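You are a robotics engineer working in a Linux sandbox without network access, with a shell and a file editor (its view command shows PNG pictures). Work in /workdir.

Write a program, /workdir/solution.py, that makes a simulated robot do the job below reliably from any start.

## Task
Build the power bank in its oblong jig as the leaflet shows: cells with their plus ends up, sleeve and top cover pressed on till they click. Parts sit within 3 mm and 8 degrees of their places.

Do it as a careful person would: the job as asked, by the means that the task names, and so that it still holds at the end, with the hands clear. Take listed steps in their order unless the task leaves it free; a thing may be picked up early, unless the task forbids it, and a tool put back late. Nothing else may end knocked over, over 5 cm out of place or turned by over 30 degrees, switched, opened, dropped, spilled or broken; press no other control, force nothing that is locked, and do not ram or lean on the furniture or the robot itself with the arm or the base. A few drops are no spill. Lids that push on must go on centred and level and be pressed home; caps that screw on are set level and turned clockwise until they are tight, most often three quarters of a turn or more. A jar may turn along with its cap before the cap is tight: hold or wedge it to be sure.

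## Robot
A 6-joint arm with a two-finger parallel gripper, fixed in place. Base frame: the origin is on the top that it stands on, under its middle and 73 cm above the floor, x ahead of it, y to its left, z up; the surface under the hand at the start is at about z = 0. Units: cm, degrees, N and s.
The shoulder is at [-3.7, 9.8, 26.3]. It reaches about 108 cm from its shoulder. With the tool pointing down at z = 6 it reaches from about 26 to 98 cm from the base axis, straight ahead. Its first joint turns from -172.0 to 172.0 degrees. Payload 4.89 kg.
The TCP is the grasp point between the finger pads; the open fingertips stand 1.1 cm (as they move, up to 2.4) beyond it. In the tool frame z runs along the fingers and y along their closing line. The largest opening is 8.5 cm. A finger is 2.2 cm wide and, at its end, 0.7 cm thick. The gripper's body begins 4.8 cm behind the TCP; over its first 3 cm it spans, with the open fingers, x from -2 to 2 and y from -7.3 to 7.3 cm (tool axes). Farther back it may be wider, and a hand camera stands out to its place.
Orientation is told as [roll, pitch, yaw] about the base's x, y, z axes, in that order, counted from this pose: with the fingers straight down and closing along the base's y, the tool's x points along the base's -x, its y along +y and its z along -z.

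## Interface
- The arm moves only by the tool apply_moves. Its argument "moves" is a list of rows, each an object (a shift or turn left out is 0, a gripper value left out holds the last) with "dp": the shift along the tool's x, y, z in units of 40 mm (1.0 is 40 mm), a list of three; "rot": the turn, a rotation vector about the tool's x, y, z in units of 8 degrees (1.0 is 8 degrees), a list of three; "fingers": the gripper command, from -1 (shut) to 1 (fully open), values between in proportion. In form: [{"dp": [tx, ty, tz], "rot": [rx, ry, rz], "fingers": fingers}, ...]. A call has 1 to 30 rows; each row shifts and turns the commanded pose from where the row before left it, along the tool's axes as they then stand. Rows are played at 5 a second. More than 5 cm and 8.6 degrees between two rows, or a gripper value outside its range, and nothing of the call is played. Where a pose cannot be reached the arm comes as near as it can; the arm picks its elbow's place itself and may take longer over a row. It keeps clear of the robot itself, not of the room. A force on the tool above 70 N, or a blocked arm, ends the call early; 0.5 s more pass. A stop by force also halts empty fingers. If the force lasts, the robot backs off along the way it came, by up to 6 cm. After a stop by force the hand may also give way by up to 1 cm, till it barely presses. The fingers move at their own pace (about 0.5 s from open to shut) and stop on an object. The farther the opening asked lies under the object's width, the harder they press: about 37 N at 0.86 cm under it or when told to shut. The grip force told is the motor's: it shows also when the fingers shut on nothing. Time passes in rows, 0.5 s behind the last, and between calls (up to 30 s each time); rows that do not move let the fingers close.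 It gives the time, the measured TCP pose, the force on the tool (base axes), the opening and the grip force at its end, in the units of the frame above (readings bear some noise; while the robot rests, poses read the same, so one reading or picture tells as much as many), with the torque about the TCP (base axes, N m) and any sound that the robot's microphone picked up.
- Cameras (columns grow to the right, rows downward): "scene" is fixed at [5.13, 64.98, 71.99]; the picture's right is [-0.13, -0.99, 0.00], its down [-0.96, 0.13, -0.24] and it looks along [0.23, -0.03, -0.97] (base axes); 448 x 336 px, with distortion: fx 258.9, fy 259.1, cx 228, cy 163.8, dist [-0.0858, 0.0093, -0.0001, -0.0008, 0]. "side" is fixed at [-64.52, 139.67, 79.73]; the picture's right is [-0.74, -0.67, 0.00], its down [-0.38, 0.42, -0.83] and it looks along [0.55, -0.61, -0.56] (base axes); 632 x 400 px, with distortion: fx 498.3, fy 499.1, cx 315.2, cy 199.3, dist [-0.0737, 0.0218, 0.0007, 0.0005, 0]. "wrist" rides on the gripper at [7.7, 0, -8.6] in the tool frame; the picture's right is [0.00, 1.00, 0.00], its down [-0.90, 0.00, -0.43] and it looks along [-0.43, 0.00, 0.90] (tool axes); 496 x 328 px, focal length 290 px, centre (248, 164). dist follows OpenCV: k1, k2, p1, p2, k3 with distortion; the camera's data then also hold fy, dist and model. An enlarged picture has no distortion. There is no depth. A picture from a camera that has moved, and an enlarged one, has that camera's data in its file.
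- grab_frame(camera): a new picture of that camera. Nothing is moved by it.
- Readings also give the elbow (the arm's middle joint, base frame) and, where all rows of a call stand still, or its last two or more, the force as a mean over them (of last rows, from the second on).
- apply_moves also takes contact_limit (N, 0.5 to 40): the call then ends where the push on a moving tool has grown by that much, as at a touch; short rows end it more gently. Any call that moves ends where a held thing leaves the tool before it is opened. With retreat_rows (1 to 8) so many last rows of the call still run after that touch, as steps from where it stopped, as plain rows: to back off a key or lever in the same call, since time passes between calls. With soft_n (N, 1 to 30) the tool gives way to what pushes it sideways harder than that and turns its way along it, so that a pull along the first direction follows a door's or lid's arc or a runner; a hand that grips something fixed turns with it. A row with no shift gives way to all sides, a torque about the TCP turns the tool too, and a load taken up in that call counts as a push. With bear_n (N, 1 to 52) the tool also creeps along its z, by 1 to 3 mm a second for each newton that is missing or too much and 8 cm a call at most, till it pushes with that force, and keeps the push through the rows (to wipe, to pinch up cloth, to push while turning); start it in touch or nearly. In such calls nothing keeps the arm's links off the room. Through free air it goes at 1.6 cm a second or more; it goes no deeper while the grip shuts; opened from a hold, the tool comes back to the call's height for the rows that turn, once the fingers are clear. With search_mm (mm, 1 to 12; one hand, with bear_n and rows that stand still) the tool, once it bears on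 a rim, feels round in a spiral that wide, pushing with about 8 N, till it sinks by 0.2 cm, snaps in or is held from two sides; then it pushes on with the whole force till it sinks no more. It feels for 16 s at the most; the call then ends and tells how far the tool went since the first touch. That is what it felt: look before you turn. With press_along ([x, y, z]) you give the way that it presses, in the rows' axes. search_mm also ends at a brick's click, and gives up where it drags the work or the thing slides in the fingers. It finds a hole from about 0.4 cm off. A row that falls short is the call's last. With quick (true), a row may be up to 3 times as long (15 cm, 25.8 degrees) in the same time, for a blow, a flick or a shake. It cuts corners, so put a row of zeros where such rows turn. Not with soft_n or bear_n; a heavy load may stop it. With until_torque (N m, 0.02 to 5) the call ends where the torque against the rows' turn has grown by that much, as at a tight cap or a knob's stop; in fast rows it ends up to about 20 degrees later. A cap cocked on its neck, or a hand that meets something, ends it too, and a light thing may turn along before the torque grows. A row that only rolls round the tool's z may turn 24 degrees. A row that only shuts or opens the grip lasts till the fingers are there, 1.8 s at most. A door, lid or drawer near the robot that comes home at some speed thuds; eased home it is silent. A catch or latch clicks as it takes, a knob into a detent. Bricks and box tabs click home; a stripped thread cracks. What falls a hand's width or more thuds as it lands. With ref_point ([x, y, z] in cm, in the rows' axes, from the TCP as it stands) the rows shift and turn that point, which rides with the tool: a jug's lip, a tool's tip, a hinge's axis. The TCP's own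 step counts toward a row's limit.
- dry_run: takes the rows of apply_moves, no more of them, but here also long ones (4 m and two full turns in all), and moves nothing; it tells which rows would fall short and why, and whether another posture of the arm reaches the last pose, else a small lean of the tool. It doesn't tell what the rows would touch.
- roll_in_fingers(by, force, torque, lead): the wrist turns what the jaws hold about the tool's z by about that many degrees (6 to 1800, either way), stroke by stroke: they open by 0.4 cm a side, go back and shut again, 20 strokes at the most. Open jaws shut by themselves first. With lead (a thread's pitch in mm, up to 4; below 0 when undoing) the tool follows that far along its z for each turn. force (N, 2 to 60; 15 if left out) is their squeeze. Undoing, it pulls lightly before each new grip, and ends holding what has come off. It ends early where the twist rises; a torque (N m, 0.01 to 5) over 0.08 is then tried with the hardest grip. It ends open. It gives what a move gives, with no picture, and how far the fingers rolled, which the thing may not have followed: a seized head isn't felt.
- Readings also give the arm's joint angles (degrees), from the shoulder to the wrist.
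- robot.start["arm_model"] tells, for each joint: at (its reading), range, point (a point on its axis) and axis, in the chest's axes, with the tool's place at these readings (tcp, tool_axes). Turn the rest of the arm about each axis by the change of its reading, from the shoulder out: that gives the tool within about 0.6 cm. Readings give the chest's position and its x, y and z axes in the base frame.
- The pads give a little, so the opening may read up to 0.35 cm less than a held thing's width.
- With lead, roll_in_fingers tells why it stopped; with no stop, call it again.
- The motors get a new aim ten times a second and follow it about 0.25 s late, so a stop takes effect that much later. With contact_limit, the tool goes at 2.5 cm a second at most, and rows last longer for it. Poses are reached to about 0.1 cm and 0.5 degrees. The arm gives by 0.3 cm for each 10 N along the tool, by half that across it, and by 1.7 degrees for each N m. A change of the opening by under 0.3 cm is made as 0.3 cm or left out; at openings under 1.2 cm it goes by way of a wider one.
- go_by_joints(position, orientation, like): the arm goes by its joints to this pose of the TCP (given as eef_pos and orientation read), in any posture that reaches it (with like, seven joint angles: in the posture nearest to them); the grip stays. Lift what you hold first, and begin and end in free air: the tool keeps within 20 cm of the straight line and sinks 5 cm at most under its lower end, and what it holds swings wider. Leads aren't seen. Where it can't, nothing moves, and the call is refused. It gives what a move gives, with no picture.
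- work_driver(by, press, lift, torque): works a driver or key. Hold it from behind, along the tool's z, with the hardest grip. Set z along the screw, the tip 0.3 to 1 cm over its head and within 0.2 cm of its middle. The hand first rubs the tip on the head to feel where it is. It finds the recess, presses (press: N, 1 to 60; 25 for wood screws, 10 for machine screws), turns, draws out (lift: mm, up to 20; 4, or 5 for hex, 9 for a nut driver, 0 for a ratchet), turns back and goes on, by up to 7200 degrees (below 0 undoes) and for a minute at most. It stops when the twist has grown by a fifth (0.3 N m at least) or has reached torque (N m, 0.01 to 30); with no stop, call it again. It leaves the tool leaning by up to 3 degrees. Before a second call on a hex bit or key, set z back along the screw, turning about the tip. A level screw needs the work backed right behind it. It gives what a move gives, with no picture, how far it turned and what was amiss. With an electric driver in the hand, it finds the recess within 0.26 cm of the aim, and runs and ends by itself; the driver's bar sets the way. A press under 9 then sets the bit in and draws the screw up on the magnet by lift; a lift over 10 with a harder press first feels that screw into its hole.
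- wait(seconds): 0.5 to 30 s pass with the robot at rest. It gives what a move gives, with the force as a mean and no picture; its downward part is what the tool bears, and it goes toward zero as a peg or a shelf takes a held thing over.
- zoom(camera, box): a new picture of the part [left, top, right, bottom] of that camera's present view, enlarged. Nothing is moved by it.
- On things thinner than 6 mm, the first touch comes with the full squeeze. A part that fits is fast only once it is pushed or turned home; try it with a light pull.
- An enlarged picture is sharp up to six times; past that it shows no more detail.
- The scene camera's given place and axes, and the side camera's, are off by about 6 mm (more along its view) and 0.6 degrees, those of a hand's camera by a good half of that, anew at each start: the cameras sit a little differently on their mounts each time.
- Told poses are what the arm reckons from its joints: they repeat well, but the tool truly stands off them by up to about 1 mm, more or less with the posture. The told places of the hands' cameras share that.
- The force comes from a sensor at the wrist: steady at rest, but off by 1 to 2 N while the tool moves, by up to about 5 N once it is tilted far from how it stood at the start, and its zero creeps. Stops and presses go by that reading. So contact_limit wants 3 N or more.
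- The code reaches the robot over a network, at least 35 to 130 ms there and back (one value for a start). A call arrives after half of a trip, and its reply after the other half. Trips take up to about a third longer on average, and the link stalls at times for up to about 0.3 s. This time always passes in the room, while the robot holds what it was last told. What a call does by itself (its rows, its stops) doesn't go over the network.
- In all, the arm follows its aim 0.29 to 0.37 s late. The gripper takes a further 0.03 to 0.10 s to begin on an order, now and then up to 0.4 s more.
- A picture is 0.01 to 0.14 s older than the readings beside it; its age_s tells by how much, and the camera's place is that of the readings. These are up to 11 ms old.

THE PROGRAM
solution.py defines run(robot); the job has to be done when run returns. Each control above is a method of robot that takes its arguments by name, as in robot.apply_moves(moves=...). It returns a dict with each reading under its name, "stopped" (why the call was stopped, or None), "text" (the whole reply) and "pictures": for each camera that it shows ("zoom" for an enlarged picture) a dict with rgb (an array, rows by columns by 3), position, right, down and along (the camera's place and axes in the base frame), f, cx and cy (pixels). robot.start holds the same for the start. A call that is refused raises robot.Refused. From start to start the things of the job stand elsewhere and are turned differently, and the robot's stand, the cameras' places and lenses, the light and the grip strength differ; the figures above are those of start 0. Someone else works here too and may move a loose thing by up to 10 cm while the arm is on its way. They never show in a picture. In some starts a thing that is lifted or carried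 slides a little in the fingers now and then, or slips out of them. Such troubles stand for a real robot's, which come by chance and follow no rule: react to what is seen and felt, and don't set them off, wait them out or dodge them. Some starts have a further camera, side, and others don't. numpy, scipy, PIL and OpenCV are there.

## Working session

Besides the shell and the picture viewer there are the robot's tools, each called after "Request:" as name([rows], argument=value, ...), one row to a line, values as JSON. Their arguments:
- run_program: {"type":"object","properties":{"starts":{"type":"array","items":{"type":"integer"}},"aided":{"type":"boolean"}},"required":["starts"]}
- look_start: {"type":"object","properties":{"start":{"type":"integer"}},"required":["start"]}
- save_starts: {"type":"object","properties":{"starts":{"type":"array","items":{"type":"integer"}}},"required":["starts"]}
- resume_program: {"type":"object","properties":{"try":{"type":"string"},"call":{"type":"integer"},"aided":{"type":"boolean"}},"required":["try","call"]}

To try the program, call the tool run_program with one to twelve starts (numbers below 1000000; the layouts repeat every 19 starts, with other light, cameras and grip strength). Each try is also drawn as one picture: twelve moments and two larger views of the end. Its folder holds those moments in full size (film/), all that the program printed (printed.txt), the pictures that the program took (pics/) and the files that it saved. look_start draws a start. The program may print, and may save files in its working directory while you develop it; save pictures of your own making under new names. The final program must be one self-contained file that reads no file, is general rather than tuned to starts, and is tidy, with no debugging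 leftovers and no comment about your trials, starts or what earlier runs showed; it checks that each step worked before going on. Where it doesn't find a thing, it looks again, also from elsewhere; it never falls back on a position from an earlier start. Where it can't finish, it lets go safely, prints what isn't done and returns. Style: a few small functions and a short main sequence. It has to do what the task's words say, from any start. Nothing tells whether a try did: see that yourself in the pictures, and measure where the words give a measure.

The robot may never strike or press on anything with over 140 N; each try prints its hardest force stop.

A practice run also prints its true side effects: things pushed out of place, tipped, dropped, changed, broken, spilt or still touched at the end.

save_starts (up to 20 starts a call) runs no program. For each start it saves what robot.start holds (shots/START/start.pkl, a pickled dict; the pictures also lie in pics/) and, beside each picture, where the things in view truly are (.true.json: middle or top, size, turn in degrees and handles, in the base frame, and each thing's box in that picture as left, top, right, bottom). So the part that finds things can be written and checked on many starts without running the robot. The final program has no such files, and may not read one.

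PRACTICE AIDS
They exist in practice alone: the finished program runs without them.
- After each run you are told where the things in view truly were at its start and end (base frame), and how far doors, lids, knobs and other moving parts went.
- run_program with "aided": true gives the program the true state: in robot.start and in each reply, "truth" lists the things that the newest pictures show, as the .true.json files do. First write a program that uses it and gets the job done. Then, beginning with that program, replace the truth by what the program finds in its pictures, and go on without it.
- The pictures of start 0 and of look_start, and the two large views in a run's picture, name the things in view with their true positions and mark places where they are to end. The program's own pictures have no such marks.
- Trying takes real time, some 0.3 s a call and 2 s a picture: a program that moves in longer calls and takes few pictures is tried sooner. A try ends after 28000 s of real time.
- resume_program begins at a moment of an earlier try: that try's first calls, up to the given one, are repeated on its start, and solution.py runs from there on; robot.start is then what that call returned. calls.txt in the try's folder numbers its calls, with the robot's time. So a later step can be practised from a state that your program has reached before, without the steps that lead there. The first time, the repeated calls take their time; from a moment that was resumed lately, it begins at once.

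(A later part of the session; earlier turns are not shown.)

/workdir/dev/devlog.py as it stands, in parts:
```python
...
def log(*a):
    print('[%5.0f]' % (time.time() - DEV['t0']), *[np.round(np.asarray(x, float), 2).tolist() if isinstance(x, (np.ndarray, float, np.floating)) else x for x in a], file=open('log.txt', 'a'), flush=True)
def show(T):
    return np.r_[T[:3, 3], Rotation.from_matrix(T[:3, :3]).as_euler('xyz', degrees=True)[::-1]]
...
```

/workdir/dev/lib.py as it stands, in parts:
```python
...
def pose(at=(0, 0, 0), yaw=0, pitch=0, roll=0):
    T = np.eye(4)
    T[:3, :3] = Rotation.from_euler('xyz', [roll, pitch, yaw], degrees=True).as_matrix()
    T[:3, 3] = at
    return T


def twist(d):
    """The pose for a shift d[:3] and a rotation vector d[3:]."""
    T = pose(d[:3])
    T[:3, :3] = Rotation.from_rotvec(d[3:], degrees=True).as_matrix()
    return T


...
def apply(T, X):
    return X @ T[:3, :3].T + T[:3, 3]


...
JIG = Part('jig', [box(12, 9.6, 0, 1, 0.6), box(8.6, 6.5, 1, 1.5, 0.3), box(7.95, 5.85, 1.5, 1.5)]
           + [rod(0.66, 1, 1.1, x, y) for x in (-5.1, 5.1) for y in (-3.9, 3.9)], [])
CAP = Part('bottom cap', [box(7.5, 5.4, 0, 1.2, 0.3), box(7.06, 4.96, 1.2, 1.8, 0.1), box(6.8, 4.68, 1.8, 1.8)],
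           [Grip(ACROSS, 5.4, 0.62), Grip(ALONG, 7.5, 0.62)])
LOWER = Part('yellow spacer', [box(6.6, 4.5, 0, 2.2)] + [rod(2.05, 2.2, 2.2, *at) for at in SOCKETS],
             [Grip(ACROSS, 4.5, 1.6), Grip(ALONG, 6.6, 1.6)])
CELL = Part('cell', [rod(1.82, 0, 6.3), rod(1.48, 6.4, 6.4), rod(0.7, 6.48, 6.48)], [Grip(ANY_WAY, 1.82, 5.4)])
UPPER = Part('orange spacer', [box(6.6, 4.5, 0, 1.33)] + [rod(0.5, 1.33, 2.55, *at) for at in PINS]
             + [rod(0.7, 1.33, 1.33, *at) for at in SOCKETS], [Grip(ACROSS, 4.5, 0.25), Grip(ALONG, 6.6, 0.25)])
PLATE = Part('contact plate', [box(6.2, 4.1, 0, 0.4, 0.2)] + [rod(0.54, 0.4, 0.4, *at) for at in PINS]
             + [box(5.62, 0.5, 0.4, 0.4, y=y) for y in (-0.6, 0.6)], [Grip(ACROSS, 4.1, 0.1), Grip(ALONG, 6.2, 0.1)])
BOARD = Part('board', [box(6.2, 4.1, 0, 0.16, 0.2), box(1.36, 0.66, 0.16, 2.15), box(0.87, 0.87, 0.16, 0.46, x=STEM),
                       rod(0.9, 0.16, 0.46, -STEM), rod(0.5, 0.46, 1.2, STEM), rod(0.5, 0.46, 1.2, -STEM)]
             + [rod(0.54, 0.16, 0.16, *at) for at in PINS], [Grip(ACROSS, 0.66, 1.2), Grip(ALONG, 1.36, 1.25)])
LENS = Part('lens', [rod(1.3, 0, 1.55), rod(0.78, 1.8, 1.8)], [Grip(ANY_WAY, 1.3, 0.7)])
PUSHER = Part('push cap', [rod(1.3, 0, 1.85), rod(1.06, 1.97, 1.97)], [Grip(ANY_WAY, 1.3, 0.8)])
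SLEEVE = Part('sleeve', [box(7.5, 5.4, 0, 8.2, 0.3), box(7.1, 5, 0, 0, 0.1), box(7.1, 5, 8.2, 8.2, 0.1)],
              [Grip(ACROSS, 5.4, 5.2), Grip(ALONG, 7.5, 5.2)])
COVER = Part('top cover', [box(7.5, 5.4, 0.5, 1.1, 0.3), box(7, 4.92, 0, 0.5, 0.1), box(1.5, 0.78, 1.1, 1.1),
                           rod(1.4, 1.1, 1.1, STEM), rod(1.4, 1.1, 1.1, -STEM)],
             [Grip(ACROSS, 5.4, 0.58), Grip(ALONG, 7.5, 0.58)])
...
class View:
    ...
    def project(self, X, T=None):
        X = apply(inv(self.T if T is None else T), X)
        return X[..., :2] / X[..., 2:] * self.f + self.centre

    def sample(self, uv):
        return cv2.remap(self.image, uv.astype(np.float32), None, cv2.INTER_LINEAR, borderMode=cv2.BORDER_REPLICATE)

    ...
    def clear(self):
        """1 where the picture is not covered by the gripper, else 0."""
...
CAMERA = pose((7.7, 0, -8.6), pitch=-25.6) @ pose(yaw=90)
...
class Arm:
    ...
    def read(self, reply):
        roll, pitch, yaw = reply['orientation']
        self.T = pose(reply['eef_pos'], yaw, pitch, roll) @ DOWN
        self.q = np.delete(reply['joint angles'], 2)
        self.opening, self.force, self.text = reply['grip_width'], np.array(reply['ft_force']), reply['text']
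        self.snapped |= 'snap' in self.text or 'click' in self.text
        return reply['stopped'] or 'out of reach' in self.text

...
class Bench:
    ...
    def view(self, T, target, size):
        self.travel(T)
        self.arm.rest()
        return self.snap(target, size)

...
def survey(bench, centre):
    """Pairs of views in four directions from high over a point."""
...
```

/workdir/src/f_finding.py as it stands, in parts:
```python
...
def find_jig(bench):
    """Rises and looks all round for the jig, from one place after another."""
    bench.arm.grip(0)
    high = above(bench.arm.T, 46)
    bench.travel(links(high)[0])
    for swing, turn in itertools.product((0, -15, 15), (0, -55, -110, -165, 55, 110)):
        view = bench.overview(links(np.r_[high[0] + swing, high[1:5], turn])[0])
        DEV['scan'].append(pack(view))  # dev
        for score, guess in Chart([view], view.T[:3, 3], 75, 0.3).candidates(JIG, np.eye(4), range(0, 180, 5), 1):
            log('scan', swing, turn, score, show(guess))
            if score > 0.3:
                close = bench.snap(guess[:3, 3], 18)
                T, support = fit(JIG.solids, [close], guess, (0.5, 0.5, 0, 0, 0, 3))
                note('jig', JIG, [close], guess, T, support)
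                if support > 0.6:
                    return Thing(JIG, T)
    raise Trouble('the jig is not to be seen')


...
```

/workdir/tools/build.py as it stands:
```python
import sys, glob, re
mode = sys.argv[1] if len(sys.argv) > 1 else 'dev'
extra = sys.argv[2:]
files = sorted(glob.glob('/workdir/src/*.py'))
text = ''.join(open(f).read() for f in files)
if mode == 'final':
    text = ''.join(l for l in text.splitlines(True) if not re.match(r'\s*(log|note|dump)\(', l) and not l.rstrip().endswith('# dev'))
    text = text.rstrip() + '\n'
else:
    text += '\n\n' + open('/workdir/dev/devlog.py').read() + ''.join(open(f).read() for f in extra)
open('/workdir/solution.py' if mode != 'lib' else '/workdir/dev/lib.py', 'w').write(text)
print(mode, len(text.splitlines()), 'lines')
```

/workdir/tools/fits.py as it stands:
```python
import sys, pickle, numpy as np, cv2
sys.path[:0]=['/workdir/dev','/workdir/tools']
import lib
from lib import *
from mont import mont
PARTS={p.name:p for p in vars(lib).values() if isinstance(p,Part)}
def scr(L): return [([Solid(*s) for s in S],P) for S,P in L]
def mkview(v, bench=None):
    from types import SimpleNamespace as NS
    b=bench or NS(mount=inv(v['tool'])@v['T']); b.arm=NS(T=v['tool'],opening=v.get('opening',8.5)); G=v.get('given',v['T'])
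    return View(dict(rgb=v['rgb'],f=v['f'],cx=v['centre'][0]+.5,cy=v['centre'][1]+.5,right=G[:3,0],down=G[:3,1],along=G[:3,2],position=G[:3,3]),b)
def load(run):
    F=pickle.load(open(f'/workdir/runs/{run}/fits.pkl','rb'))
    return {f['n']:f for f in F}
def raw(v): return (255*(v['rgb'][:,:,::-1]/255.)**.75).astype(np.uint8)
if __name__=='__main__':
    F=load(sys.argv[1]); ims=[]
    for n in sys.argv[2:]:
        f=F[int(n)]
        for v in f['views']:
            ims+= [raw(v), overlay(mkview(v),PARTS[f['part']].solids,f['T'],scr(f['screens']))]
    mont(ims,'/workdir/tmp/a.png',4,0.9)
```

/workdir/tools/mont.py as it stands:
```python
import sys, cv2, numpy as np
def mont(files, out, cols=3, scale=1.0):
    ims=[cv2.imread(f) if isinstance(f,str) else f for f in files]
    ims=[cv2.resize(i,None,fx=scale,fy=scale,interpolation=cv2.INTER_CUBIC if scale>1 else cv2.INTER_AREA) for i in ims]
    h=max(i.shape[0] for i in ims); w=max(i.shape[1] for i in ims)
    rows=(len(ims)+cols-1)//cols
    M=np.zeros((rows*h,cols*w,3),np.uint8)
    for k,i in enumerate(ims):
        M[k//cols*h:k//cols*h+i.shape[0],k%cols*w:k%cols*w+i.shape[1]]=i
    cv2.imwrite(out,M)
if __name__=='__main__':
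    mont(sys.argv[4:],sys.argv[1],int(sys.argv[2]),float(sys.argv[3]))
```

Request:
run_program(starts=[22,10,30,12,32,14,34,16,36,18], aided=true)

```text
start 22: the program ran to its end; ended at 87 s after 88 calls; force stops 0; side effects: none; picture: runs/017_start22/film.png
truly, at the start (base frame, cm): black bottom cap middle [43.4, -41.5, 0.9], turned 118.0 degrees; yellow cell spacer middle [58.5, -16.1, 1.1], turned -58.0 degrees; green round cell middle [37.1, -45.8, 3.3], turned 2.0 degrees; green round cell middle [65.6, -27.8, 3.3], turned 118.0 degrees; green round cell middle [79.5, -42.4, 3.3], turned 121.0 degrees; green round cell middle [41.7, -28.7, 3.3], turned -30.0 degrees; green round cell middle [50.9, -52.0, 3.3], turned -139.0 degrees; green round cell middle [53.8, -46.3, 3.3], turned 139.0 degrees; orange cell spacer middle [60.8, -55.4, 1.4], turned 43.0 degrees; blue contact plate middle [76.8, -74.6, 1.2], turned -24.0 degrees; green converter board middle [84.6, -55.6, 1.1], turned -171.0 degrees; red push cap middle [68.1, -71.6, 1.0], turned -172.0 degrees; white torch lens middle [50.8, -57.6, 0.9], turned 45.0 degrees; teal case sleeve middle [100.0, -48.0, 2.7], turned 39.0 degrees; black top cover middle [70.3, -61.8, 0.6], turned -172.0 degrees; leaflet middle [81.5, -18.3, 13.3], turned -44.0 degrees
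truly, at the end (base frame, cm): black bottom cap middle [43.4, -41.5, 0.9], turned 118.0 degrees; yellow cell spacer middle [58.5, -16.1, 1.1], turned -58.0 degrees; green round cell middle [37.1, -45.8, 3.3], turned 2.0 degrees; green round cell middle [65.6, -27.8, 3.3], turned 118.0 degrees; green round cell middle [79.5, -42.4, 3.3], turned 121.0 degrees; green round cell middle [41.7, -28.7, 3.3], turned -30.0 degrees; green round cell middle [50.9, -52.0, 3.3], turned -139.0 degrees; green round cell middle [53.8, -46.3, 3.3], turned 139.0 degrees; orange cell spacer middle [60.8, -55.4, 1.4], turned 43.0 degrees; blue contact plate middle [76.8, -74.6, 1.2], turned -24.0 degrees; green converter board middle [84.6, -55.6, 1.1], turned -171.0 degrees; red push cap middle [68.1, -71.6, 1.0], turned -172.0 degrees; white torch lens middle [50.8, -57.6, 0.9], turned 45.0 degrees; teal case sleeve middle [100.0, -48.0, 2.7], turned 39.0 degrees; black top cover middle [70.3, -61.8, 0.6], turned -172.0 degrees; wooden cell block middle [53.8, -29.7, 0.8], turned -45.0 degrees

start 10: the program ran to its end; ended at 90 s after 88 calls; force stops 0; side effects: none; picture: runs/017_start10/film.png
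truly, at the start (base frame, cm): black bottom cap middle [66.5, -2.9, 0.9], turned 122.0 degrees; yellow cell spacer middle [55.8, -4.3, 1.1], turned 17.0 degrees; green round cell middle [50.9, 2.5, 3.3], turned 164.0 degrees; green round cell middle [48.7, 12.3, 3.3], turned 100.0 degrees; green round cell middle [54.7, 26.6, 3.3], turned -126.0 degrees; green round cell middle [59.6, 7.3, 3.3], turned 23.0 degrees; green round cell middle [79.4, 24.2, 3.3], turned 131.0 degrees; green round cell middle [61.1, 26.7, 3.3], turned 73.0 degrees; orange cell spacer middle [90.2, 9.8, 1.4], turned -11.0 degrees; blue contact plate middle [100.9, -3.7, 1.2], turned -22.0 degrees; green converter board middle [101.3, 34.5, 1.1], turned 104.0 degrees; red push cap middle [68.7, 16.9, 1.0], turned 174.0 degrees; white torch lens middle [71.7, 6.1, 0.9], turned 85.0 degrees; teal case sleeve middle [86.1, -1.0, 2.7], turned -142.0 degrees; black top cover middle [89.6, 24.4, 0.6], turned 37.0 degrees; leaflet middle [22.0, 44.4, 13.3], turned 0.0 degrees
truly, at the end (base frame, cm): black bottom cap middle [66.5, -2.9, 0.9], turned 122.0 degrees; yellow cell spacer middle [55.8, -4.3, 1.1], turned 17.0 degrees; green round cell middle [50.9, 2.5, 3.3], turned 164.0 degrees; green round cell middle [48.7, 12.3, 3.3], turned 100.0 degrees; green round cell middle [54.7, 26.6, 3.3], turned -126.0 degrees; green round cell middle [59.6, 7.3, 3.3], turned 23.0 degrees; green round cell middle [79.4, 24.2, 3.3], turned 131.0 degrees; green round cell middle [61.1, 26.7, 3.3], turned 73.0 degrees; orange cell spacer middle [90.2, 9.8, 1.4], turned -11.0 degrees; blue contact plate middle [100.9, -3.7, 1.2], turned -22.0 degrees; green converter board middle [101.3, 34.5, 1.1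], turned 104.0 degrees; red push cap middle [68.7, 16.9, 1.0], turned 174.0 degrees; white torch lens middle [71.7, 6.1, 0.9], turned 85.0 degrees; teal case sleeve middle [86.1, -1.0, 2.7], turned -142.0 degrees; black top cover middle [89.6, 24.4, 0.6], turned 37.0 degrees; wooden cell block middle [59.0, 17.0, 0.8], turned 0.0 degrees

start 30: the program ran to its end; ended at 91 s after 88 calls; force stops 0; side effects: none; picture: runs/017_start30/film.png
truly, at the start (base frame, cm): black bottom cap middle [67.1, 1.5, 0.9], turned 176.0 degrees; yellow cell spacer middle [36.4, 22.6, 1.1], turned 51.0 degrees; green round cell middle [52.2, 27.0, 3.3], turned 99.0 degrees; green round cell middle [47.2, 4.2, 3.3], turned -113.0 degrees; green round cell middle [52.0, 8.8, 3.3], turned -10.0 degrees; green round cell middle [65.3, 25.6, 3.3], turned 84.0 degrees; green round cell middle [39.6, -1.7, 3.3], turned 67.0 degrees; green round cell middle [49.6, -6.1, 3.3], turned 33.0 degrees; orange cell spacer middle [96.6, 34.1, 1.4], turned 126.0 degrees; blue contact plate middle [101.0, 11.9, 1.2], turned 3.0 degrees; green converter board middle [73.0, 24.7, 1.1], turned 142.0 degrees; red push cap middle [74.1, 6.1, 1.0], turned -22.0 degrees; white torch lens middle [59.1, 24.8, 0.9], turned -53.0 degrees; teal case sleeve middle [85.1, 21.8, 2.7], turned -78.0 degrees; black top cover middle [84.6, 9.2, 0.6], turned 105.0 degrees; wooden cell block middle [49.0, 17.0, 0.8], turned 0.0 degrees
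truly, at the end (base frame, cm): black bottom cap middle [67.1, 1.5, 0.9], turned 176.0 degrees; yellow cell spacer middle [36.4, 22.6, 1.1], turned 51.0 degrees; green round cell middle [52.2, 27.0, 3.3], turned 99.0 degrees; green round cell middle [47.2, 4.2, 3.3], turned -113.0 degrees; green round cell middle [52.0, 8.8, 3.3], turned -10.0 degrees; green round cell middle [65.3, 25.6, 3.3], turned 84.0 degrees; green round cell middle [39.6, -1.7, 3.3], turned 67.0 degrees; green round cell middle [49.6, -6.1, 3.3], turned 33.0 degrees; orange cell spacer middle [96.6, 34.1, 1.4], turned 126.0 degrees; blue contact plate middle [101.0, 11.9, 1.2], turned 3.0 degrees; green converter board middle [73.0, 24.7, 1.1], turned 142.0 degrees; red push cap middle [74.1, 6.1, 1.0], turned -22.0 degrees; white torch lens middle [59.1, 24.8, 0.9], turned -53.0 degrees; teal case sleeve middle [85.1, 21.8, 2.7], turned -78.0 degrees; black top cover middle [84.6, 9.2, 0.6], turned 105.0 degrees; wooden cell block middle [49.0, 17.0, 0.8], turned 0.0 degrees

start 12: the program ran to its end; ended at 90 s after 88 calls; force stops 0; side effects: none; picture: runs/017_start12/film.png
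truly, at the start (base frame, cm): black bottom cap middle [62.4, -0.7, 0.9], turned 11.0 degrees; yellow cell spacer middle [46.2, 38.8, 1.1], turned -26.0 degrees; green round cell middle [52.9, -7.4, 3.3], turned 155.0 degrees; green round cell middle [43.3, 4.5, 3.3], turned -26.0 degrees; green round cell middle [52.9, 7.4, 3.3], turned 103.0 degrees; green round cell middle [50.5, 26.5, 3.3], turned -58.0 degrees; green round cell middle [75.0, 9.7, 3.3], turned -175.0 degrees; green round cell middle [38.2, 16.0, 3.3], turned -129.0 degrees; orange cell spacer middle [74.4, 0.5, 1.4], turned 108.0 degrees; blue contact plate middle [84.5, 4.3, 1.2], turned 18.0 degrees; green converter board middle [58.3, 5.3, 1.1], turned 164.0 degrees; red push cap middle [50.6, 1.7, 1.0], turned -85.0 degrees; white torch lens middle [105.4, 8.7, 0.9], turned -36.0 degrees; teal case sleeve middle [90.3, 20.6, 2.7], turned -93.0 degrees; black top cover middle [75.8, 25.4, 0.6], turned 25.0 degrees; wooden cell block middle [49.0, 17.0, 0.8], turned 0.0 degrees
truly, at the end (base frame, cm): black bottom cap middle [62.4, -0.7, 0.9], turned 11.0 degrees; yellow cell spacer middle [46.2, 38.8, 1.1], turned -26.0 degrees; green round cell middle [52.9, -7.4, 3.3], turned 155.0 degrees; green round cell middle [43.3, 4.5, 3.3], turned -26.0 degrees; green round cell middle [52.9, 7.4, 3.3], turned 103.0 degrees; green round cell middle [50.5, 26.5, 3.3], turned -58.0 degrees; green round cell middle [75.0, 9.7, 3.3], turned -175.0 degrees; green round cell middle [38.2, 16.0, 3.3], turned -129.0 degrees; orange cell spacer middle [74.4, 0.5, 1.4], turned 108.0 degrees; blue contact plate middle [84.5, 4.3, 1.2], turned 18.0 degrees; green converter board middle [58.3, 5.3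, 1.1], turned 164.0 degrees; red push cap middle [50.6, 1.7, 1.0], turned -85.0 degrees; white torch lens middle [105.4, 8.7, 0.9], turned -36.0 degrees; teal case sleeve middle [90.3, 20.6, 2.7], turned -93.0 degrees; black top cover middle [75.8, 25.4, 0.6], turned 25.0 degrees; wooden cell block middle [49.0, 17.0, 0.8], turned 0.0 degrees

start 32: the program ran to its end; ended at 98 s after 96 calls; force stops 0; side effects: none; picture: runs/017_start32/film.png
truly, at the start (base frame, cm): black bottom cap middle [50.9, -3.0, 0.9], turned 67.0 degrees; yellow cell spacer middle [41.1, -1.7, 1.1], turned -170.0 degrees; green round cell middle [64.8, 4.7, 3.3], turned -168.0 degrees; green round cell middle [56.8, 6.4, 3.3], turned 111.0 degrees; green round cell middle [59.2, 16.5, 3.3], turned -23.0 degrees; green round cell middle [64.4, -6.7, 3.3], turned -68.0 degrees; green round cell middle [39.3, 7.7, 3.3], turned 81.0 degrees; green round cell middle [64.3, 0.9, 3.3], turned -67.0 degrees; orange cell spacer middle [92.6, 0.8, 1.4], turned -86.0 degrees; blue contact plate middle [84.3, 11.6, 1.2], turned -19.0 degrees; green converter board middle [85.9, 2.5, 1.1], turned -95.0 degrees; red push cap middle [93.7, 23.6, 1.0], turned 51.0 degrees; white torch lens middle [103.6, 14.3, 0.9], turned 15.0 degrees; teal case sleeve middle [71.6, -0.6, 2.7], turned 89.0 degrees; black top cover middle [76.9, 26.0, 0.6], turned 171.0 degrees
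truly, at the end (base frame, cm): black bottom cap middle [50.9, -3.0, 0.9], turned 67.0 degrees; yellow cell spacer middle [41.1, -1.7, 1.1], turned -170.0 degrees; green round cell middle [64.8, 4.7, 3.3], turned -168.0 degrees; green round cell middle [56.8, 6.4, 3.3], turned 111.0 degrees; green round cell middle [59.2, 16.5, 3.3], turned -23.0 degrees; green round cell middle [64.4, -6.7, 3.3], turned -68.0 degrees; green round cell middle [39.3, 7.7, 3.3], turned 81.0 degrees; green round cell middle [64.3, 0.9, 3.3], turned -67.0 degrees; orange cell spacer middle [92.6, 0.8, 1.4], turned -86.0 degrees; blue contact plate middle [84.3, 11.6, 1.2], turned -19.0 degrees; green converter board middle [85.9, 2.5, 1.1], turned -95.0 degrees; red push cap middle [93.7, 23.6, 1.0], turned 51.0 degrees; white torch lens middle [103.6, 14.3, 0.9], turned 15.0 degrees; teal case sleeve middle [71.6, -0.6, 2.7], turned 89.0 degrees; black top cover middle [76.9, 26.0, 0.6], turned 171.0 degrees; wooden cell block middle [49.0, 17.0, 0.8], turned 0.0 degrees

start 14: the program ran to its end; ended at 88 s after 88 calls; force stops 0; side effects: none; picture: runs/017_start14/film.png
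truly, at the start (base frame, cm): black bottom cap middle [34.4, -36.7, 0.9], turned 133.0 degrees; yellow cell spacer middle [23.6, -25.9, 1.1], turned -8.0 degrees; green round cell middle [59.7, -27.8, 3.3], turned 125.0 degrees; green round cell middle [48.8, -8.8, 3.3], turned 73.0 degrees; green round cell middle [38.3, -30.5, 3.3], turned 146.0 degrees; green round cell middle [33.7, -24.6, 3.3], turned -19.0 degrees; green round cell middle [67.2, -47.5, 3.3], turned -52.0 degrees; green round cell middle [65.4, -30.1, 3.3], turned 164.0 degrees; orange cell spacer middle [54.3, -56.3, 1.4], turned -64.0 degrees; blue contact plate middle [63.8, -68.9, 1.2], turned -20.0 degrees; green converter board middle [43.6, -48.9, 1.1], turned -141.0 degrees; red push cap middle [48.5, -35.2, 1.0], turned 56.0 degrees; white torch lens middle [74.3, -69.7, 0.9], turned -111.0 degrees; teal case sleeve middle [82.0, -48.1, 2.7], turned 20.0 degrees; black top cover middle [72.9, -40.5, 0.6], turned 11.0 degrees; wooden cell block middle [46.7, -22.6, 0.8], turned -45.0 degrees
truly, at the end (base frame, cm): black bottom cap middle [34.4, -36.7, 0.9], turned 133.0 degrees; yellow cell spacer middle [23.6, -25.9, 1.1], turned -8.0 degrees; green round cell middle [59.7, -27.8, 3.3], turned 125.0 degrees; green round cell middle [48.8, -8.8, 3.3], turned 73.0 degrees; green round cell middle [38.3, -30.5, 3.3], turned 146.0 degrees; green round cell middle [33.7, -24.6, 3.3], turned -19.0 degrees; green round cell middle [67.2, -47.5, 3.3], turned -52.0 degrees; green round cell middle [65.4, -30.1, 3.3], turned 164.0 degrees; orange cell spacer middle [54.3, -56.3, 1.4], turned -64.0 degrees; blue contact plate middle [63.8, -68.9, 1.2], turned -20.0 degrees; green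 converter board middle [43.6, -48.9, 1.1], turned -141.0 degrees; red push cap middle [48.5, -35.2, 1.0], turned 56.0 degrees; white torch lens middle [74.3, -69.7, 0.9], turned -111.0 degrees; teal case sleeve middle [82.0, -48.1, 2.7], turned 20.0 degrees; black top cover middle [72.9, -40.5, 0.6], turned 11.0 degrees; wooden cell block middle [46.7, -22.6, 0.8], turned -45.0 degrees

start 34: the program ran to its end; ended at 97 s after 95 calls; force stops 0; side effects: none; picture: runs/017_start34/film.png
truly, at the start (base frame, cm): black bottom cap middle [46.2, -41.4, 0.9], turned -143.0 degrees; yellow cell spacer middle [36.8, -37.3, 1.1], turned -8.0 degrees; green round cell middle [66.6, -31.8, 3.3], turned -104.0 degrees; green round cell middle [57.5, -39.2, 3.3], turned 26.0 degrees; green round cell middle [58.9, -22.1, 3.3], turned -125.0 degrees; green round cell middle [47.7, -48.9, 3.3], turned 166.0 degrees; green round cell middle [58.3, -12.1, 3.3], turned 11.0 degrees; green round cell middle [60.3, -58.0, 3.3], turned -170.0 degrees; orange cell spacer middle [56.2, -52.7, 1.4], turned -161.0 degrees; blue contact plate middle [68.7, -73.0, 1.2], turned -55.0 degrees; green converter board middle [76.2, -38.9, 1.1], turned 107.0 degrees; red push cap middle [96.7, -47.5, 1.0], turned -55.0 degrees; white torch lens middle [47.4, -56.9, 0.9], turned -156.0 degrees; teal case sleeve middle [90.2, -61.1, 2.7], turned 167.0 degrees; black top cover middle [71.6, -57.3, 0.6], turned -78.0 degrees
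truly, at the end (base frame, cm): black bottom cap middle [46.2, -41.4, 0.9], turned -143.0 degrees; yellow cell spacer middle [36.8, -37.3, 1.1], turned -8.0 degrees; green round cell middle [66.6, -31.8, 3.3], turned -104.0 degrees; green round cell middle [57.5, -39.2, 3.3], turned 26.0 degrees; green round cell middle [58.9, -22.1, 3.3], turned -125.0 degrees; green round cell middle [47.7, -48.9, 3.3], turned 166.0 degrees; green round cell middle [58.3, -12.1, 3.3], turned 11.0 degrees; green round cell middle [60.3, -58.0, 3.3], turned -170.0 degrees; orange cell spacer middle [56.2, -52.7, 1.4], turned -161.0 degrees; blue contact plate middle [68.7, -73.0, 1.2], turned -55.0 degrees; green converter board middle [76.2, -38.9, 1.1], turned 107.0 degrees; red push cap middle [96.7, -47.5, 1.0], turned -55.0 degrees; white torch lens middle [47.4, -56.9, 0.9], turned -156.0 degrees; teal case sleeve middle [90.2, -61.1, 2.7], turned 167.0 degrees; black top cover middle [71.6, -57.3, 0.6], turned -78.0 degrees; wooden cell block middle [53.8, -29.7, 0.8], turned -45.0 degrees

start 16: the program ran to its end; ended at 94 s after 88 calls; force stops 0; side effects: none; picture: runs/017_start16/film.png
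truly, at the start (base frame, cm): black bottom cap middle [77.2, -4.2, 0.9], turned 3.0 degrees; yellow cell spacer middle [46.2, -1.7, 1.1], turned -94.0 degrees; green round cell middle [67.8, 8.1, 3.3], turned -48.0 degrees; green round cell middle [49.5, 7.1, 3.3], turned -15.0 degrees; green round cell middle [45.0, 33.5, 3.3], turned -42.0 degrees; green round cell middle [65.9, 2.0, 3.3], turned 16.0 degrees; green round cell middle [41.7, 11.0, 3.3], turned -31.0 degrees; green round cell middle [57.5, -8.1, 3.3], turned 100.0 degrees; orange cell spacer middle [76.2, 4.9, 1.4], turned -93.0 degrees; blue contact plate middle [95.2, -1.0, 1.2], turned -10.0 degrees; green converter board middle [68.0, 25.7, 1.1], turned -73.0 degrees; red push cap middle [61.9, 27.0, 1.0], turned 3.0 degrees; white torch lens middle [103.7, -5.9, 0.9], turned 154.0 degrees; teal case sleeve middle [102.7, 13.4, 2.7], turned 52.0 degrees; black top cover middle [88.6, 24.9, 0.6], turned -56.0 degrees; wooden cell block middle [49.0, 17.0, 0.8], turned 0.0 degrees
truly, at the end (base frame, cm): black bottom cap middle [77.2, -4.2, 0.9], turned 3.0 degrees; yellow cell spacer middle [46.2, -1.7, 1.1], turned -94.0 degrees; green round cell middle [67.8, 8.1, 3.3], turned -48.0 degrees; green round cell middle [49.5, 7.1, 3.3], turned -15.0 degrees; green round cell middle [45.0, 33.5, 3.3], turned -42.0 degrees; green round cell middle [65.9, 2.0, 3.3], turned 16.0 degrees; green round cell middle [41.7, 11.0, 3.3], turned -31.0 degrees; green round cell middle [57.5, -8.1, 3.3], turned 100.0 degrees; orange cell spacer middle [76.2, 4.9, 1.4], turned -93.0 degrees; blue contact plate middle [95.2, -1.0, 1.2], turned -10.0 degrees; green converter board middle [68.0, 25.7,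 1.1], turned -73.0 degrees; red push cap middle [61.9, 27.0, 1.0], turned 3.0 degrees; white torch lens middle [103.7, -5.9, 0.9], turned 154.0 degrees; teal case sleeve middle [102.7, 13.4, 2.7], turned 52.0 degrees; black top cover middle [88.6, 24.9, 0.6], turned -56.0 degrees; wooden cell block middle [49.0, 17.0, 0.8], turned 0.0 degrees

start 36: the program ran to its end; ended at 92 s after 88 calls; force stops 0; side effects: none; picture: runs/017_start36/film.png
truly, at the start (base frame, cm): black bottom cap middle [66.3, -3.9, 0.9], turned -82.0 degrees; yellow cell spacer middle [81.4, 1.0, 1.1], turned 122.0 degrees; green round cell middle [57.9, 8.0, 3.3], turned -78.0 degrees; green round cell middle [59.4, 3.4, 3.3], turned -11.0 degrees; green round cell middle [71.6, 26.4, 3.3], turned -56.0 degrees; green round cell middle [77.4, 27.8, 3.3], turned 23.0 degrees; green round cell middle [65.4, 3.9, 3.3], turned -27.0 degrees; green round cell middle [66.3, 25.8, 3.3], turned 110.0 degrees; orange cell spacer middle [91.2, -3.4, 1.4], turned 178.0 degrees; blue contact plate middle [101.1, -2.4, 1.2], turned 3.0 degrees; green converter board middle [93.3, 17.8, 1.7], turned 117.0 degrees; red push cap middle [54.4, 25.4, 1.0], turned -175.0 degrees; white torch lens middle [88.4, 5.9, 0.9], turned -91.0 degrees; teal case sleeve middle [101.3, 29.9, 2.7], turned 172.0 degrees; black top cover middle [90.5, 24.6, 0.6], turned 97.0 degrees; wooden cell block middle [59.0, 17.0, 0.8], turned 0.0 degrees
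truly, at the end (base frame, cm): black bottom cap middle [66.3, -3.9, 0.9], turned -82.0 degrees; yellow cell spacer middle [81.4, 1.0, 1.1], turned 122.0 degrees; green round cell middle [57.9, 8.0, 3.3], turned -78.0 degrees; green round cell middle [59.4, 3.4, 3.3], turned -11.0 degrees; green round cell middle [71.6, 26.4, 3.3], turned -56.0 degrees; green round cell middle [77.4, 27.8, 3.3], turned 23.0 degrees; green round cell middle [65.4, 3.9, 3.3], turned -27.0 degrees; green round cell middle [66.3, 25.8, 3.3], turned 110.0 degrees; orange cell spacer middle [91.2, -3.4, 1.4], turned 178.0 degrees; blue contact plate middle [101.1, -2.4, 1.2], turned 3.0 degrees; green converter board middle [93.3, 17.8, 1.7], turned 117.0 degrees; red push cap middle [54.4, 25.4, 1.0], turned -175.0 degrees; white torch lens middle [88.4, 5.9, 0.9], turned -91.0 degrees; teal case sleeve middle [101.3, 29.9, 2.7], turned 172.0 degrees; black top cover middle [90.5, 24.6, 0.6], turned 97.0 degrees; wooden cell block middle [59.0, 17.0, 0.8], turned 0.0 degrees

start 18: the program ran to its end; ended at 90 s after 88 calls; force stops 0; side effects: none; picture: runs/017_start18/film.png
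truly, at the start (base frame, cm): black bottom cap middle [63.8, -3.0, 0.9], turned -40.0 degrees; yellow cell spacer middle [44.6, 7.1, 1.1], turned 95.0 degrees; green round cell middle [68.5, 25.0, 3.3], turned 109.0 degrees; green round cell middle [83.9, 16.1, 3.3], turned 154.0 degrees; green round cell middle [55.9, 8.5, 3.3], turned -98.0 degrees; green round cell middle [50.4, -0.6, 3.3], turned 75.0 degrees; green round cell middle [67.0, 4.7, 3.3], turned -131.0 degrees; green round cell middle [55.1, -5.7, 3.3], turned -46.0 degrees; orange cell spacer middle [75.9, 0.3, 1.4], turned -84.0 degrees; blue contact plate middle [82.9, 9.2, 1.2], turned -31.0 degrees; green converter board middle [87.8, -0.1, 1.1], turned -151.0 degrees; red push cap middle [78.5, 20.0, 1.0], turned -23.0 degrees; white torch lens middle [105.5, 10.3, 0.9], turned -29.0 degrees; teal case sleeve middle [99.9, 18.8, 2.7], turned 36.0 degrees; black top cover middle [100.0, 31.1, 0.6], turned 52.0 degrees; wooden cell block middle [49.0, 17.0, 0.8], turned 0.0 degrees
truly, at the end (base frame, cm): black bottom cap middle [63.8, -3.0, 0.9], turned -40.0 degrees; yellow cell spacer middle [44.6, 7.1, 1.1], turned 95.0 degrees; green round cell middle [68.5, 25.0, 3.3], turned 109.0 degrees; green round cell middle [83.9, 16.1, 3.3], turned 154.0 degrees; green round cell middle [55.9, 8.5, 3.3], turned -98.0 degrees; green round cell middle [50.4, -0.6, 3.3], turned 75.0 degrees; green round cell middle [67.0, 4.7, 3.3], turned -131.0 degrees; green round cell middle [55.1, -5.7, 3.3], turned -46.0 degrees; orange cell spacer middle [75.9, 0.3, 1.4], turned -84.0 degrees; blue contact plate middle [82.9, 9.2, 1.2], turned -31.0 degrees; green converter board middle [87.8, -0.1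, 1.1], turned -151.0 degrees; red push cap middle [78.5, 20.0, 1.0], turned -23.0 degrees; white torch lens middle [105.5, 10.3, 0.9], turned -29.0 degrees; teal case sleeve middle [99.9, 18.8, 2.7], turned 36.0 degrees; black top cover middle [100.0, 31.1, 0.6], turned 52.0 degrees; wooden cell block middle [49.0, 17.0, 0.8], turned 0.0 degrees
```

```bash
cd /workdir
cat > tmp/t2.py <<'E'
import sys,time,glob
sys.path[:0]=['/workdir/tools']
from fits import *
screws = np.array([[s.x, s.y, s.high] for s in JIG.solids[3:]])
for r in sorted(glob.glob('/workdir/runs/01[67]_*')):
    F=[f for f in load(r.split('/')[-1]).values() if f['tag']=='calib']
    if not F: continue
    S=[(mkview(f['views'][0]),f) for f in F]; S=[(v,v.project(apply(f['T'],screws))) for v,f in S]; J=F[0]['guess']; out=[]
    def ortho(G): G=G.copy(); G[:3,:3]=Rotation.from_matrix(G[:3,:3]).as_matrix(); return G
    def mix(v): G=ortho(v.given)@inv(CAMERA); G[:3,3]=v.tool[:3,3]; return G@CAMERA
    for g in (lambda v:v.tool@CAMERA, lambda v:ortho(v.given), mix):
        def misses(d):
            X = apply(J @ pose(d[6:9], d[9]), screws)
            return np.concatenate([(v.project(X, g(v) @ twist(d[:6])) - uv).ravel() * 30 / v.f for v, uv in S]+ [0.02 * d[:6], 0.5 * X[:1, 2] - 0.55])
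        res=least_squares(misses,np.zeros(10),loss='soft_l1',f_scale=.02)
        out.append((round(res.fun[:-7].std()*10,2),np.round(show(J@pose(res.x[6:9],res.x[9]))[:4],2).tolist()))
    print(r[-7:],*out)
E
python3 tmp/t2.py; grep -h "scan\|jig jig" runs/017_*/log.txt | cut -c1-100
```

```text
_start0 (np.float64(0.17), [14.59, 67.06, 0.07, 90.04]) (np.float64(0.19), [14.54, 67.19, 0.0, 89.95]) (np.float64(0.17), [14.6, 67.07, 0.04, 90.0])
_start2 (np.float64(0.11), [78.01, 14.5, 0.0, 0.08]) (np.float64(0.12), [77.9, 14.45, 0.02, 0.02]) (np.float64(0.09), [78.01, 14.51, 0.02, 0.02])
start20 (np.float64(0.14), [14.5, 71.99, 0.01, 90.03]) (np.float64(0.15), [14.46, 71.88, 0.01, 89.96]) (np.float64(0.13), [14.52, 71.98, 0.02, 90.04])
start24 (np.float64(0.16), [67.99, 14.5, 0.01, 0.08]) (np.float64(0.09), [67.96, 14.36, 0.04, 0.05]) (np.float64(0.11), [67.98, 14.49, 0.02, 0.05])
start26 (np.float64(0.11), [14.53, 72.03, 0.02, 90.03]) (np.float64(0.08), [14.5, 72.12, 0.03, 90.07]) (np.float64(0.1), [14.53, 72.02, 0.05, 90.06])
start28 (np.float64(0.16), [14.51, 72.01, -0.0, 89.97]) (np.float64(0.14), [14.62, 71.97, -0.0, 90.0]) (np.float64(0.16), [14.5, 72.02, -0.01, 89.95])
_start4 (np.float64(0.09), [68.06, 14.47, -0.01, -0.09]) (np.float64(0.13), [68.14, 14.47, 0.05, -0.03]) (np.float64(0.12), [68.06, 14.44, 0.0, -0.05])
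_start6 (np.float64(0.11), [14.48, 67.01, -0.05, 90.08]) (np.float64(0.16), [14.46, 67.07, -0.04, 90.07]) (np.float64(0.15), [14.49, 66.96, -0.02, 90.12])
_start8 (np.float64(0.13), [67.89, 14.57, 0.07, 0.13]) (np.float64(0.17), [67.95, 14.66, 0.04, 0.13]) (np.float64(0.14), [67.89, 14.58, 0.07, 0.15])
start10 (np.float64(0.13), [77.98, 14.56, -0.03, 0.04]) (np.float64(0.09), [77.91, 14.53, 0.02, 0.03]) (np.float64(0.12), [78.01, 14.57, -0.0, 0.05])
start12 (np.float64(0.16), [68.06, 14.52, 0.08, -0.06]) (np.float64(0.16), [68.16, 14.49, 0.07, 0.02]) (np.float64(0.14), [68.05, 14.5, 0.08, 0.0])
start14 (np.float64(0.08), [58.34, -37.82, -0.01, 135.0]) (np.float64(0.12), [58.21, -37.74, 0.03, 135.04]) (np.float64(0.07), [58.3, -37.81, 0.02, 135.05])
start16 (np.float64(0.1), [68.0, 14.56, -0.03, 0.04]) (np.float64(0.1), [68.04, 14.43, 0.0, 0.04]) (np.float64(0.09), [67.99, 14.54, -0.03, 0.07])
start18 (np.float64(0.16), [67.97, 14.53, -0.0, 0.13]) (np.float64(0.14), [67.92, 14.44, 0.02, 0.07]) (np.float64(0.1), [67.96, 14.55, 0.0, 0.11])
start22 (np.float64(0.12), [65.49, -44.81, -0.06, 135.13]) (np.float64(0.09), [65.36, -44.92, -0.03, 135.09]) (np.float64(0.11), [65.47, -44.83, -0.05, 135.1])
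start30 (np.float64(0.21), [67.91, 14.55, -0.01, 0.05]) (np.float64(0.16), [67.96, 14.47, -0.01, 0.09]) (np.float64(0.19), [67.93, 14.55, -0.01, 0.06])
start32 (np.float64(0.15), [67.99, 14.47, -0.02, 0.04]) (np.float64(0.15), [67.93, 14.46, 0.02, 0.02]) (np.float64(0.13), [67.99, 14.5, -0.01, 0.0])
start34 (np.float64(0.15), [65.44, -44.87, 0.06, 135.03]) (np.float64(0.16), [65.5, -44.88, 0.02, 135.06]) (np.float64(0.13), [65.43, -44.86, 0.05, 135.08])
start36 (np.float64(0.16), [78.01, 14.51, -0.06, -0.04]) (np.float64(0.16), [78.09, 14.65, -0.07, -0.1]) (np.float64(0.16), [78.04, 14.52, -0.08, -0.07])
[   15] scan 0 0 0.37 [78.04, 14.64, 0.0, 0.0, 0.0, 0.0]
[   17] fit001 jig jig [78.0, 14.59, 0.0, -0.4, -0.0, 0.0] sup 0.92 d [-0.04, -0.06, 0.0, 0.0, -0.0,
[    9] scan 0 0 0.52 [68.03, 14.57, 0.0, 0.0, 0.0, 0.0]
[   11] fit001 jig jig [68.02, 14.59, -0.0, -0.1, 0.0, -0.0] sup 0.87 d [-0.01, 0.02, -0.0, -0.0, 0.
[   15] scan 0 0 0.55 [58.3, -37.9, 0.0, 135.0, 0.0, 0.0]
[   17] fit001 jig jig [58.28, -37.81, -0.0, 134.61, -0.0, 0.0] sup 0.97 d [0.08, -0.05, -0.0, -0.0,
[   12] scan 0 0 0.44 [68.1, 15.01, 0.0, 0.0, 0.0, 0.0]
[   13] fit001 jig jig [67.99, 14.85, -0.0, 0.15, 0.0, -0.0] sup 0.89 d [-0.11, -0.15, -0.0, -0.0, 0
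[   11] scan 0 0 0.53 [67.76, 14.03, 0.0, 0.0, 0.0, 0.0]
[   12] fit001 jig jig [67.77, 14.14, -0.0, -0.18, 0.0, 0.0] sup 0.91 d [0.01, 0.11, -0.0, 0.0, 0.0,
[   10] scan 0 0 0.45 [65.34, -44.4, 0.0, 135.0, 0.0, 0.0]
[   11] fit001 jig jig [65.25, -44.57, -0.0, 135.16, -0.0, -0.0] sup 0.69 d [-0.06, 0.19, -0.0, -0.0
[   14] scan 0 0 0.54 [67.38, 14.14, 0.0, 0.0, 0.0, 0.0]
[   16] fit001 jig jig [67.44, 14.2, 0.0, -0.64, -0.0, -0.0] sup 0.69 d [0.05, 0.06, 0.0, -0.0, -0.0
[   11] scan 0 0 0.31 [73.77, -0.16, 0.0, 0.0, 0.0, 0.0]
[   12] fit001 jig jig [73.95, -0.3, -0.0, -1.47, -0.0, -0.0] sup 0.38 d [0.18, -0.14, -0.0, -0.0, -
[   27] scan 0 -55 0.47 [68.2, 14.49, 0.0, 0.0, 0.0, 0.0]
[   29] fit002 jig jig [68.24, 14.46, 0.0, 0.44, -0.0, 0.0] sup 0.96 d [0.04, -0.03, 0.0, 0.0, -0.0,
[    9] scan 0 0 0.16 [-4.55, -77.81, 0.0, 135.0, 0.0, 0.0]
[   16] scan 0 -55 0.43 [65.05, -45.0, 0.0, 135.0, 0.0, 0.0]
[   17] fit001 jig jig [65.21, -44.95, -0.0, 135.23, -0.0, 0.0] sup 0.93 d [-0.09, -0.15, -0.0, 0.0,
[   16] scan 0 0 0.47 [78.18, 14.29, 0.0, 0.0, 0.0, 0.0]
[   17] fit001 jig jig [78.22, 14.45, 0.0, -0.35, -0.0, 0.0] sup 0.94 d [0.04, 0.15, 0.0, 0.0, -0.0,
```

```bash
cd /workdir && cat > tools/sv.py <<'E'
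import sys,glob,json
sys.path[:0]=['/workdir/tools']
from fits import *
from types import SimpleNamespace as NS
RUNS={int(f.split('start')[1].split('/')[0])%19:f for f in sorted(glob.glob('/workdir/runs/01[67]_*/survey.pkl'))}
NAMES = {'black bottom cap': CAP, 'yellow cell spacer': LOWER, 'green round cell': CELL, 'orange cell spacer': UPPER, 'blue contact plate': PLATE,
         'green converter board': BOARD, 'red push cap': PUSHER, 'white torch lens': LENS, 'teal case sleeve': SLEEVE, 'black top cover': COVER}
def survey_of(L, calibrated=True):
    d=pickle.load(open(RUNS[L],'rb')); b=NS(mount=d['mount'] if calibrated else CAMERA)
    pairs=[[mkview(v,b) for v in p] for p in d['pairs']]
    T={}
    for s in (L,L+19,L+38):
        for f in glob.glob(f'/workdir/shots/{s}/pics/*.true.json'):
            for t in json.load(open(f))['things']: T[(t['name'],tuple(np.round(t['centre'],0)))]=t
    return pairs,d['jig'],list(T.values())
E
cat > tmp/t3.py <<'E'
import sys; sys.path[:0]=['/workdir/tools']
from sv import *
pairs,J,tr=survey_of(int(sys.argv[1]))
ims=[]
for p in pairs:
    v=p[0]; im=(255*(v.rgb[:,:,::-1]/255.)**.75).astype(np.uint8).copy()
    cs,_=cv2.findContours((v.clear()==0).astype(np.uint8),cv2.RETR_LIST,cv2.CHAIN_APPROX_SIMPLE); cv2.drawContours(im,cs,-1,(0,255,255),1); ims.append(im)
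mont(ims,'/workdir/tmp/a.png',2,0.85)
E
python3 tmp/t3.py 17
```

```text
(no output)
```

View /workdir/tmp/a.png

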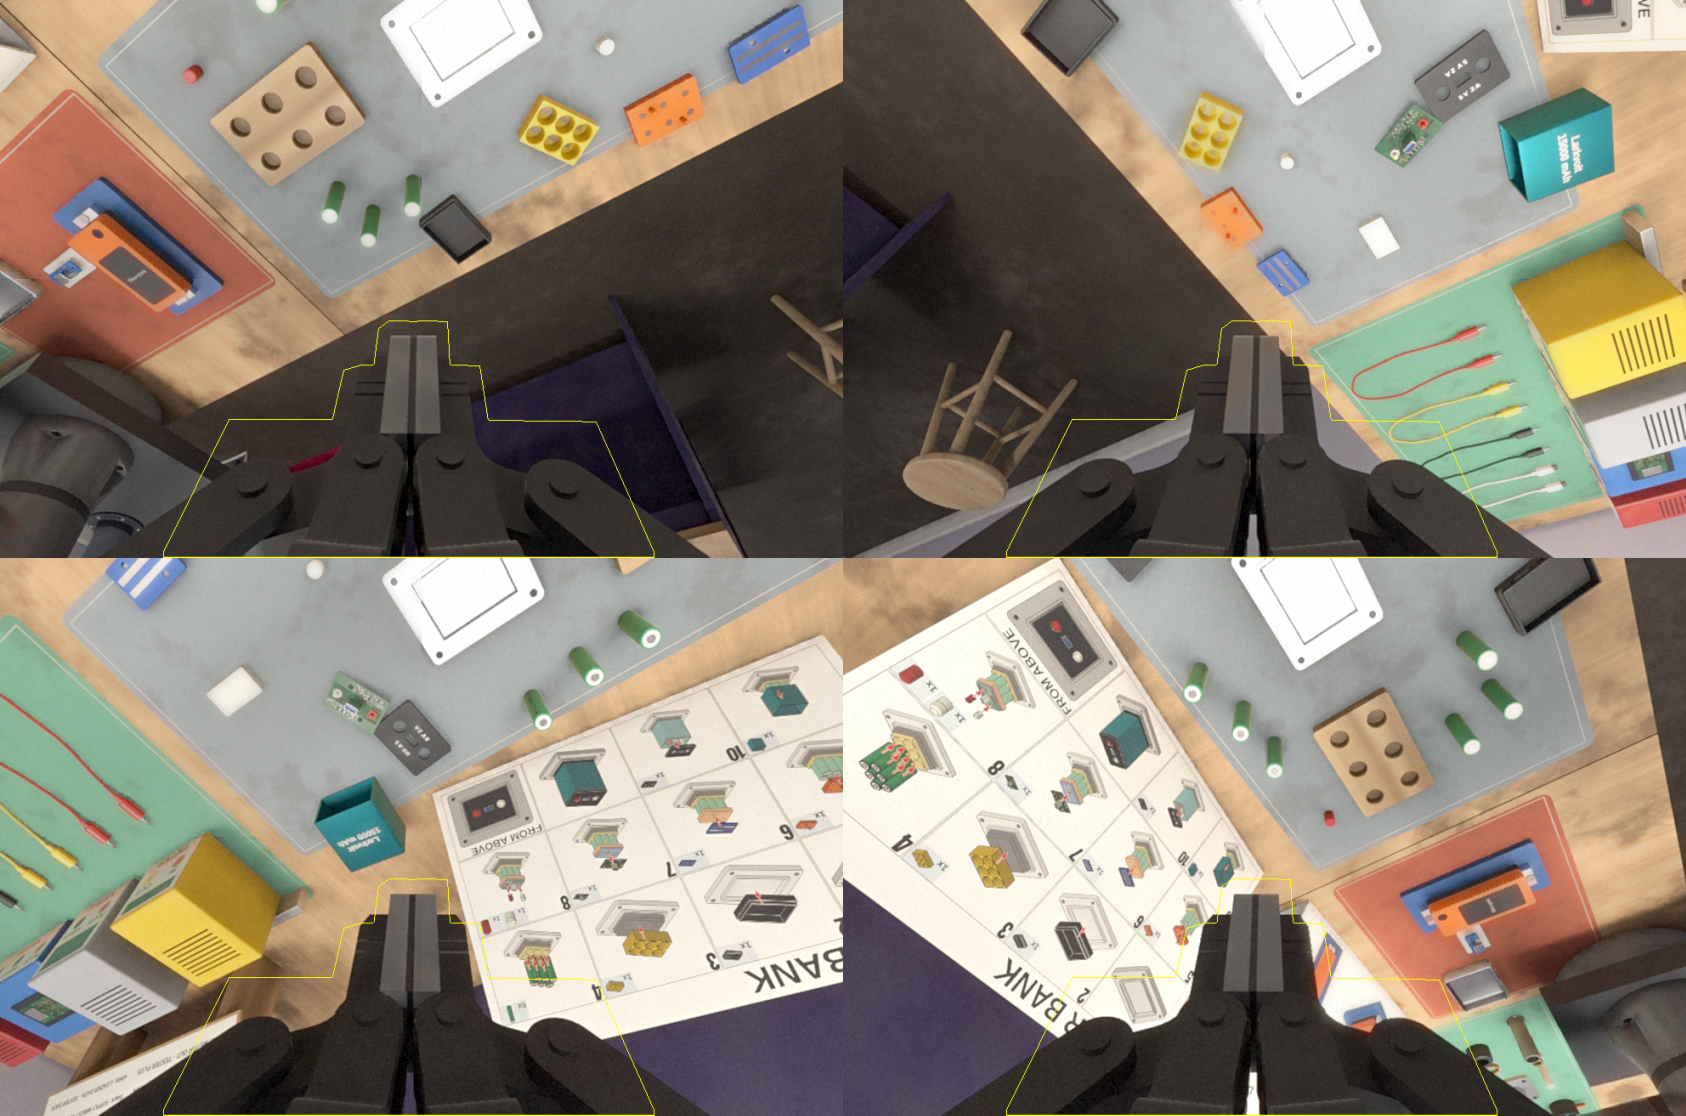

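```bash
cd /workdir && python3 - <<'E'
p='src/f_finding.py'; s=open(p).read()
s=s.replace("(0.5, 0.5, 0, 0, 0, 3)","(0.5, 0.5, 0.5, 0, 0, 3)")
s+='''def relief(pair):
    """The points on edges that two views from side by side show."""
    left, right = pair
    base = right.T[:3, 3] - left.T[:3, 3]
    down = np.cross(left.T[:3, 2], base)
    axes = np.array([u / norm(u) for u in (base, down, np.cross(base, down))])
    row, column = np.indices(left.rgb.shape[:2])
    rays = np.dstack([column - 200 - left.centre[0], row - left.centre[1], np.full(row.shape, left.f)])
    rays = np.hstack([rays[:, :400], rays + [400, 0, 0]]) @ axes
    uvs = [view.project(view.T[:3, 3] + rays).astype(np.float32) for view in pair]
    images = [np.clip((view.sample(uv) - 3.2) * 100, 0, 255).astype(np.uint8) for view, uv in zip(pair, uvs)]
    clear = [cv2.remap(view.clear(), uv, None, cv2.INTER_NEAREST) for view, uv in zip(pair, uvs)]
    matcher = cv2.StereoSGBM_create(16, 192, 5, 400, 2400, 1, 31, 15, 150, 1, cv2.STEREO_SGBM_MODE_SGBM_3WAY)
    shift = matcher.compute(*images) / 16
    row, column = np.nonzero((shift > 16) & (clear[0] > 0) & (abs(cv2.Sobel(images[0], cv2.CV_32F, 1, 0)).max(2) > 25))
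    there = row, np.rint(column - shift[row, column]).astype(int)
    return (left.T[:3, 3] + rays[row, column] * (norm(base) / shift[row, column])[:, None])[clear[1][there] > 0]


'''
open(p,'w').write(s)
E
python3 tools/build.py lib; cat > tmp/t4.py <<'E'
import sys,time; sys.path[:0]=['/workdir/tools']
from sv import *
def top(P,J,tr,lo=-0.5,hi=6,S=6):
    im=np.full((90*S,120*S,3),255,np.uint8); Q=apply(inv(J),P); Q=Q[np.argsort(Q[:,2])]
    uv=np.rint(np.c_[Q[:,0]+60,45-Q[:,1]]*S).astype(int); ok=(uv>=0).all(1)&(uv[:,0]<120*S)&(uv[:,1]<90*S)
    z=Q[ok,2]; c=cv2.applyColorMap((np.clip(np.log(np.maximum(z,.5)/.5)/np.log(60),0,1)*255).astype(np.uint8)[:,None],cv2.COLORMAP_JET)[:,0]
    c[z<.5]=200; c[z<-1]=(255,200,255)
    for d in ((0,0),(0,1),(1,0),(1,1)): im[(uv[ok,1]+d[0]).clip(0,90*S-1),(uv[ok,0]+d[1]).clip(0,120*S-1)]=c
    for t in tr:
        q=apply(inv(J),np.array(t['centre'])); cv2.circle(im,(int((q[0]+60)*S),int((45-q[1])*S)),2,(0,0,0),-1)
    return im
if __name__=='__main__':
  ims=[]
  for L in map(int,sys.argv[1:]):
    pairs,J,tr=survey_of(L); t=time.time()
    P=np.concatenate([relief(p) for p in pairs]); print(L,len(P),time.time()-t, [np.round(np.median(q[abs(q[:,2])<.7,2]),2) for q in map(relief,pairs)])
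    ims.append(top(P,J,tr))
  mont(ims,'/workdir/tmp/a.png',2,1)
E
python3 tmp/t4.py 17 7 3 12
```

```text
lib 812 lines
17 266640 2.2549619674682617 [np.float64(0.21), np.float64(0.1), np.float64(0.39), np.float64(0.16)]
7 281867 2.645247220993042 [np.float64(0.16), np.float64(-0.03), np.float64(0.18), np.float64(0.17)]
3 265516 2.4126358032226562 [np.float64(0.25), np.float64(0.2), np.float64(0.3), np.float64(-0.04)]
12 268498 2.4432461261749268 [np.float64(-0.27), np.float64(0.36), np.float64(0.35), np.float64(0.07)]
```

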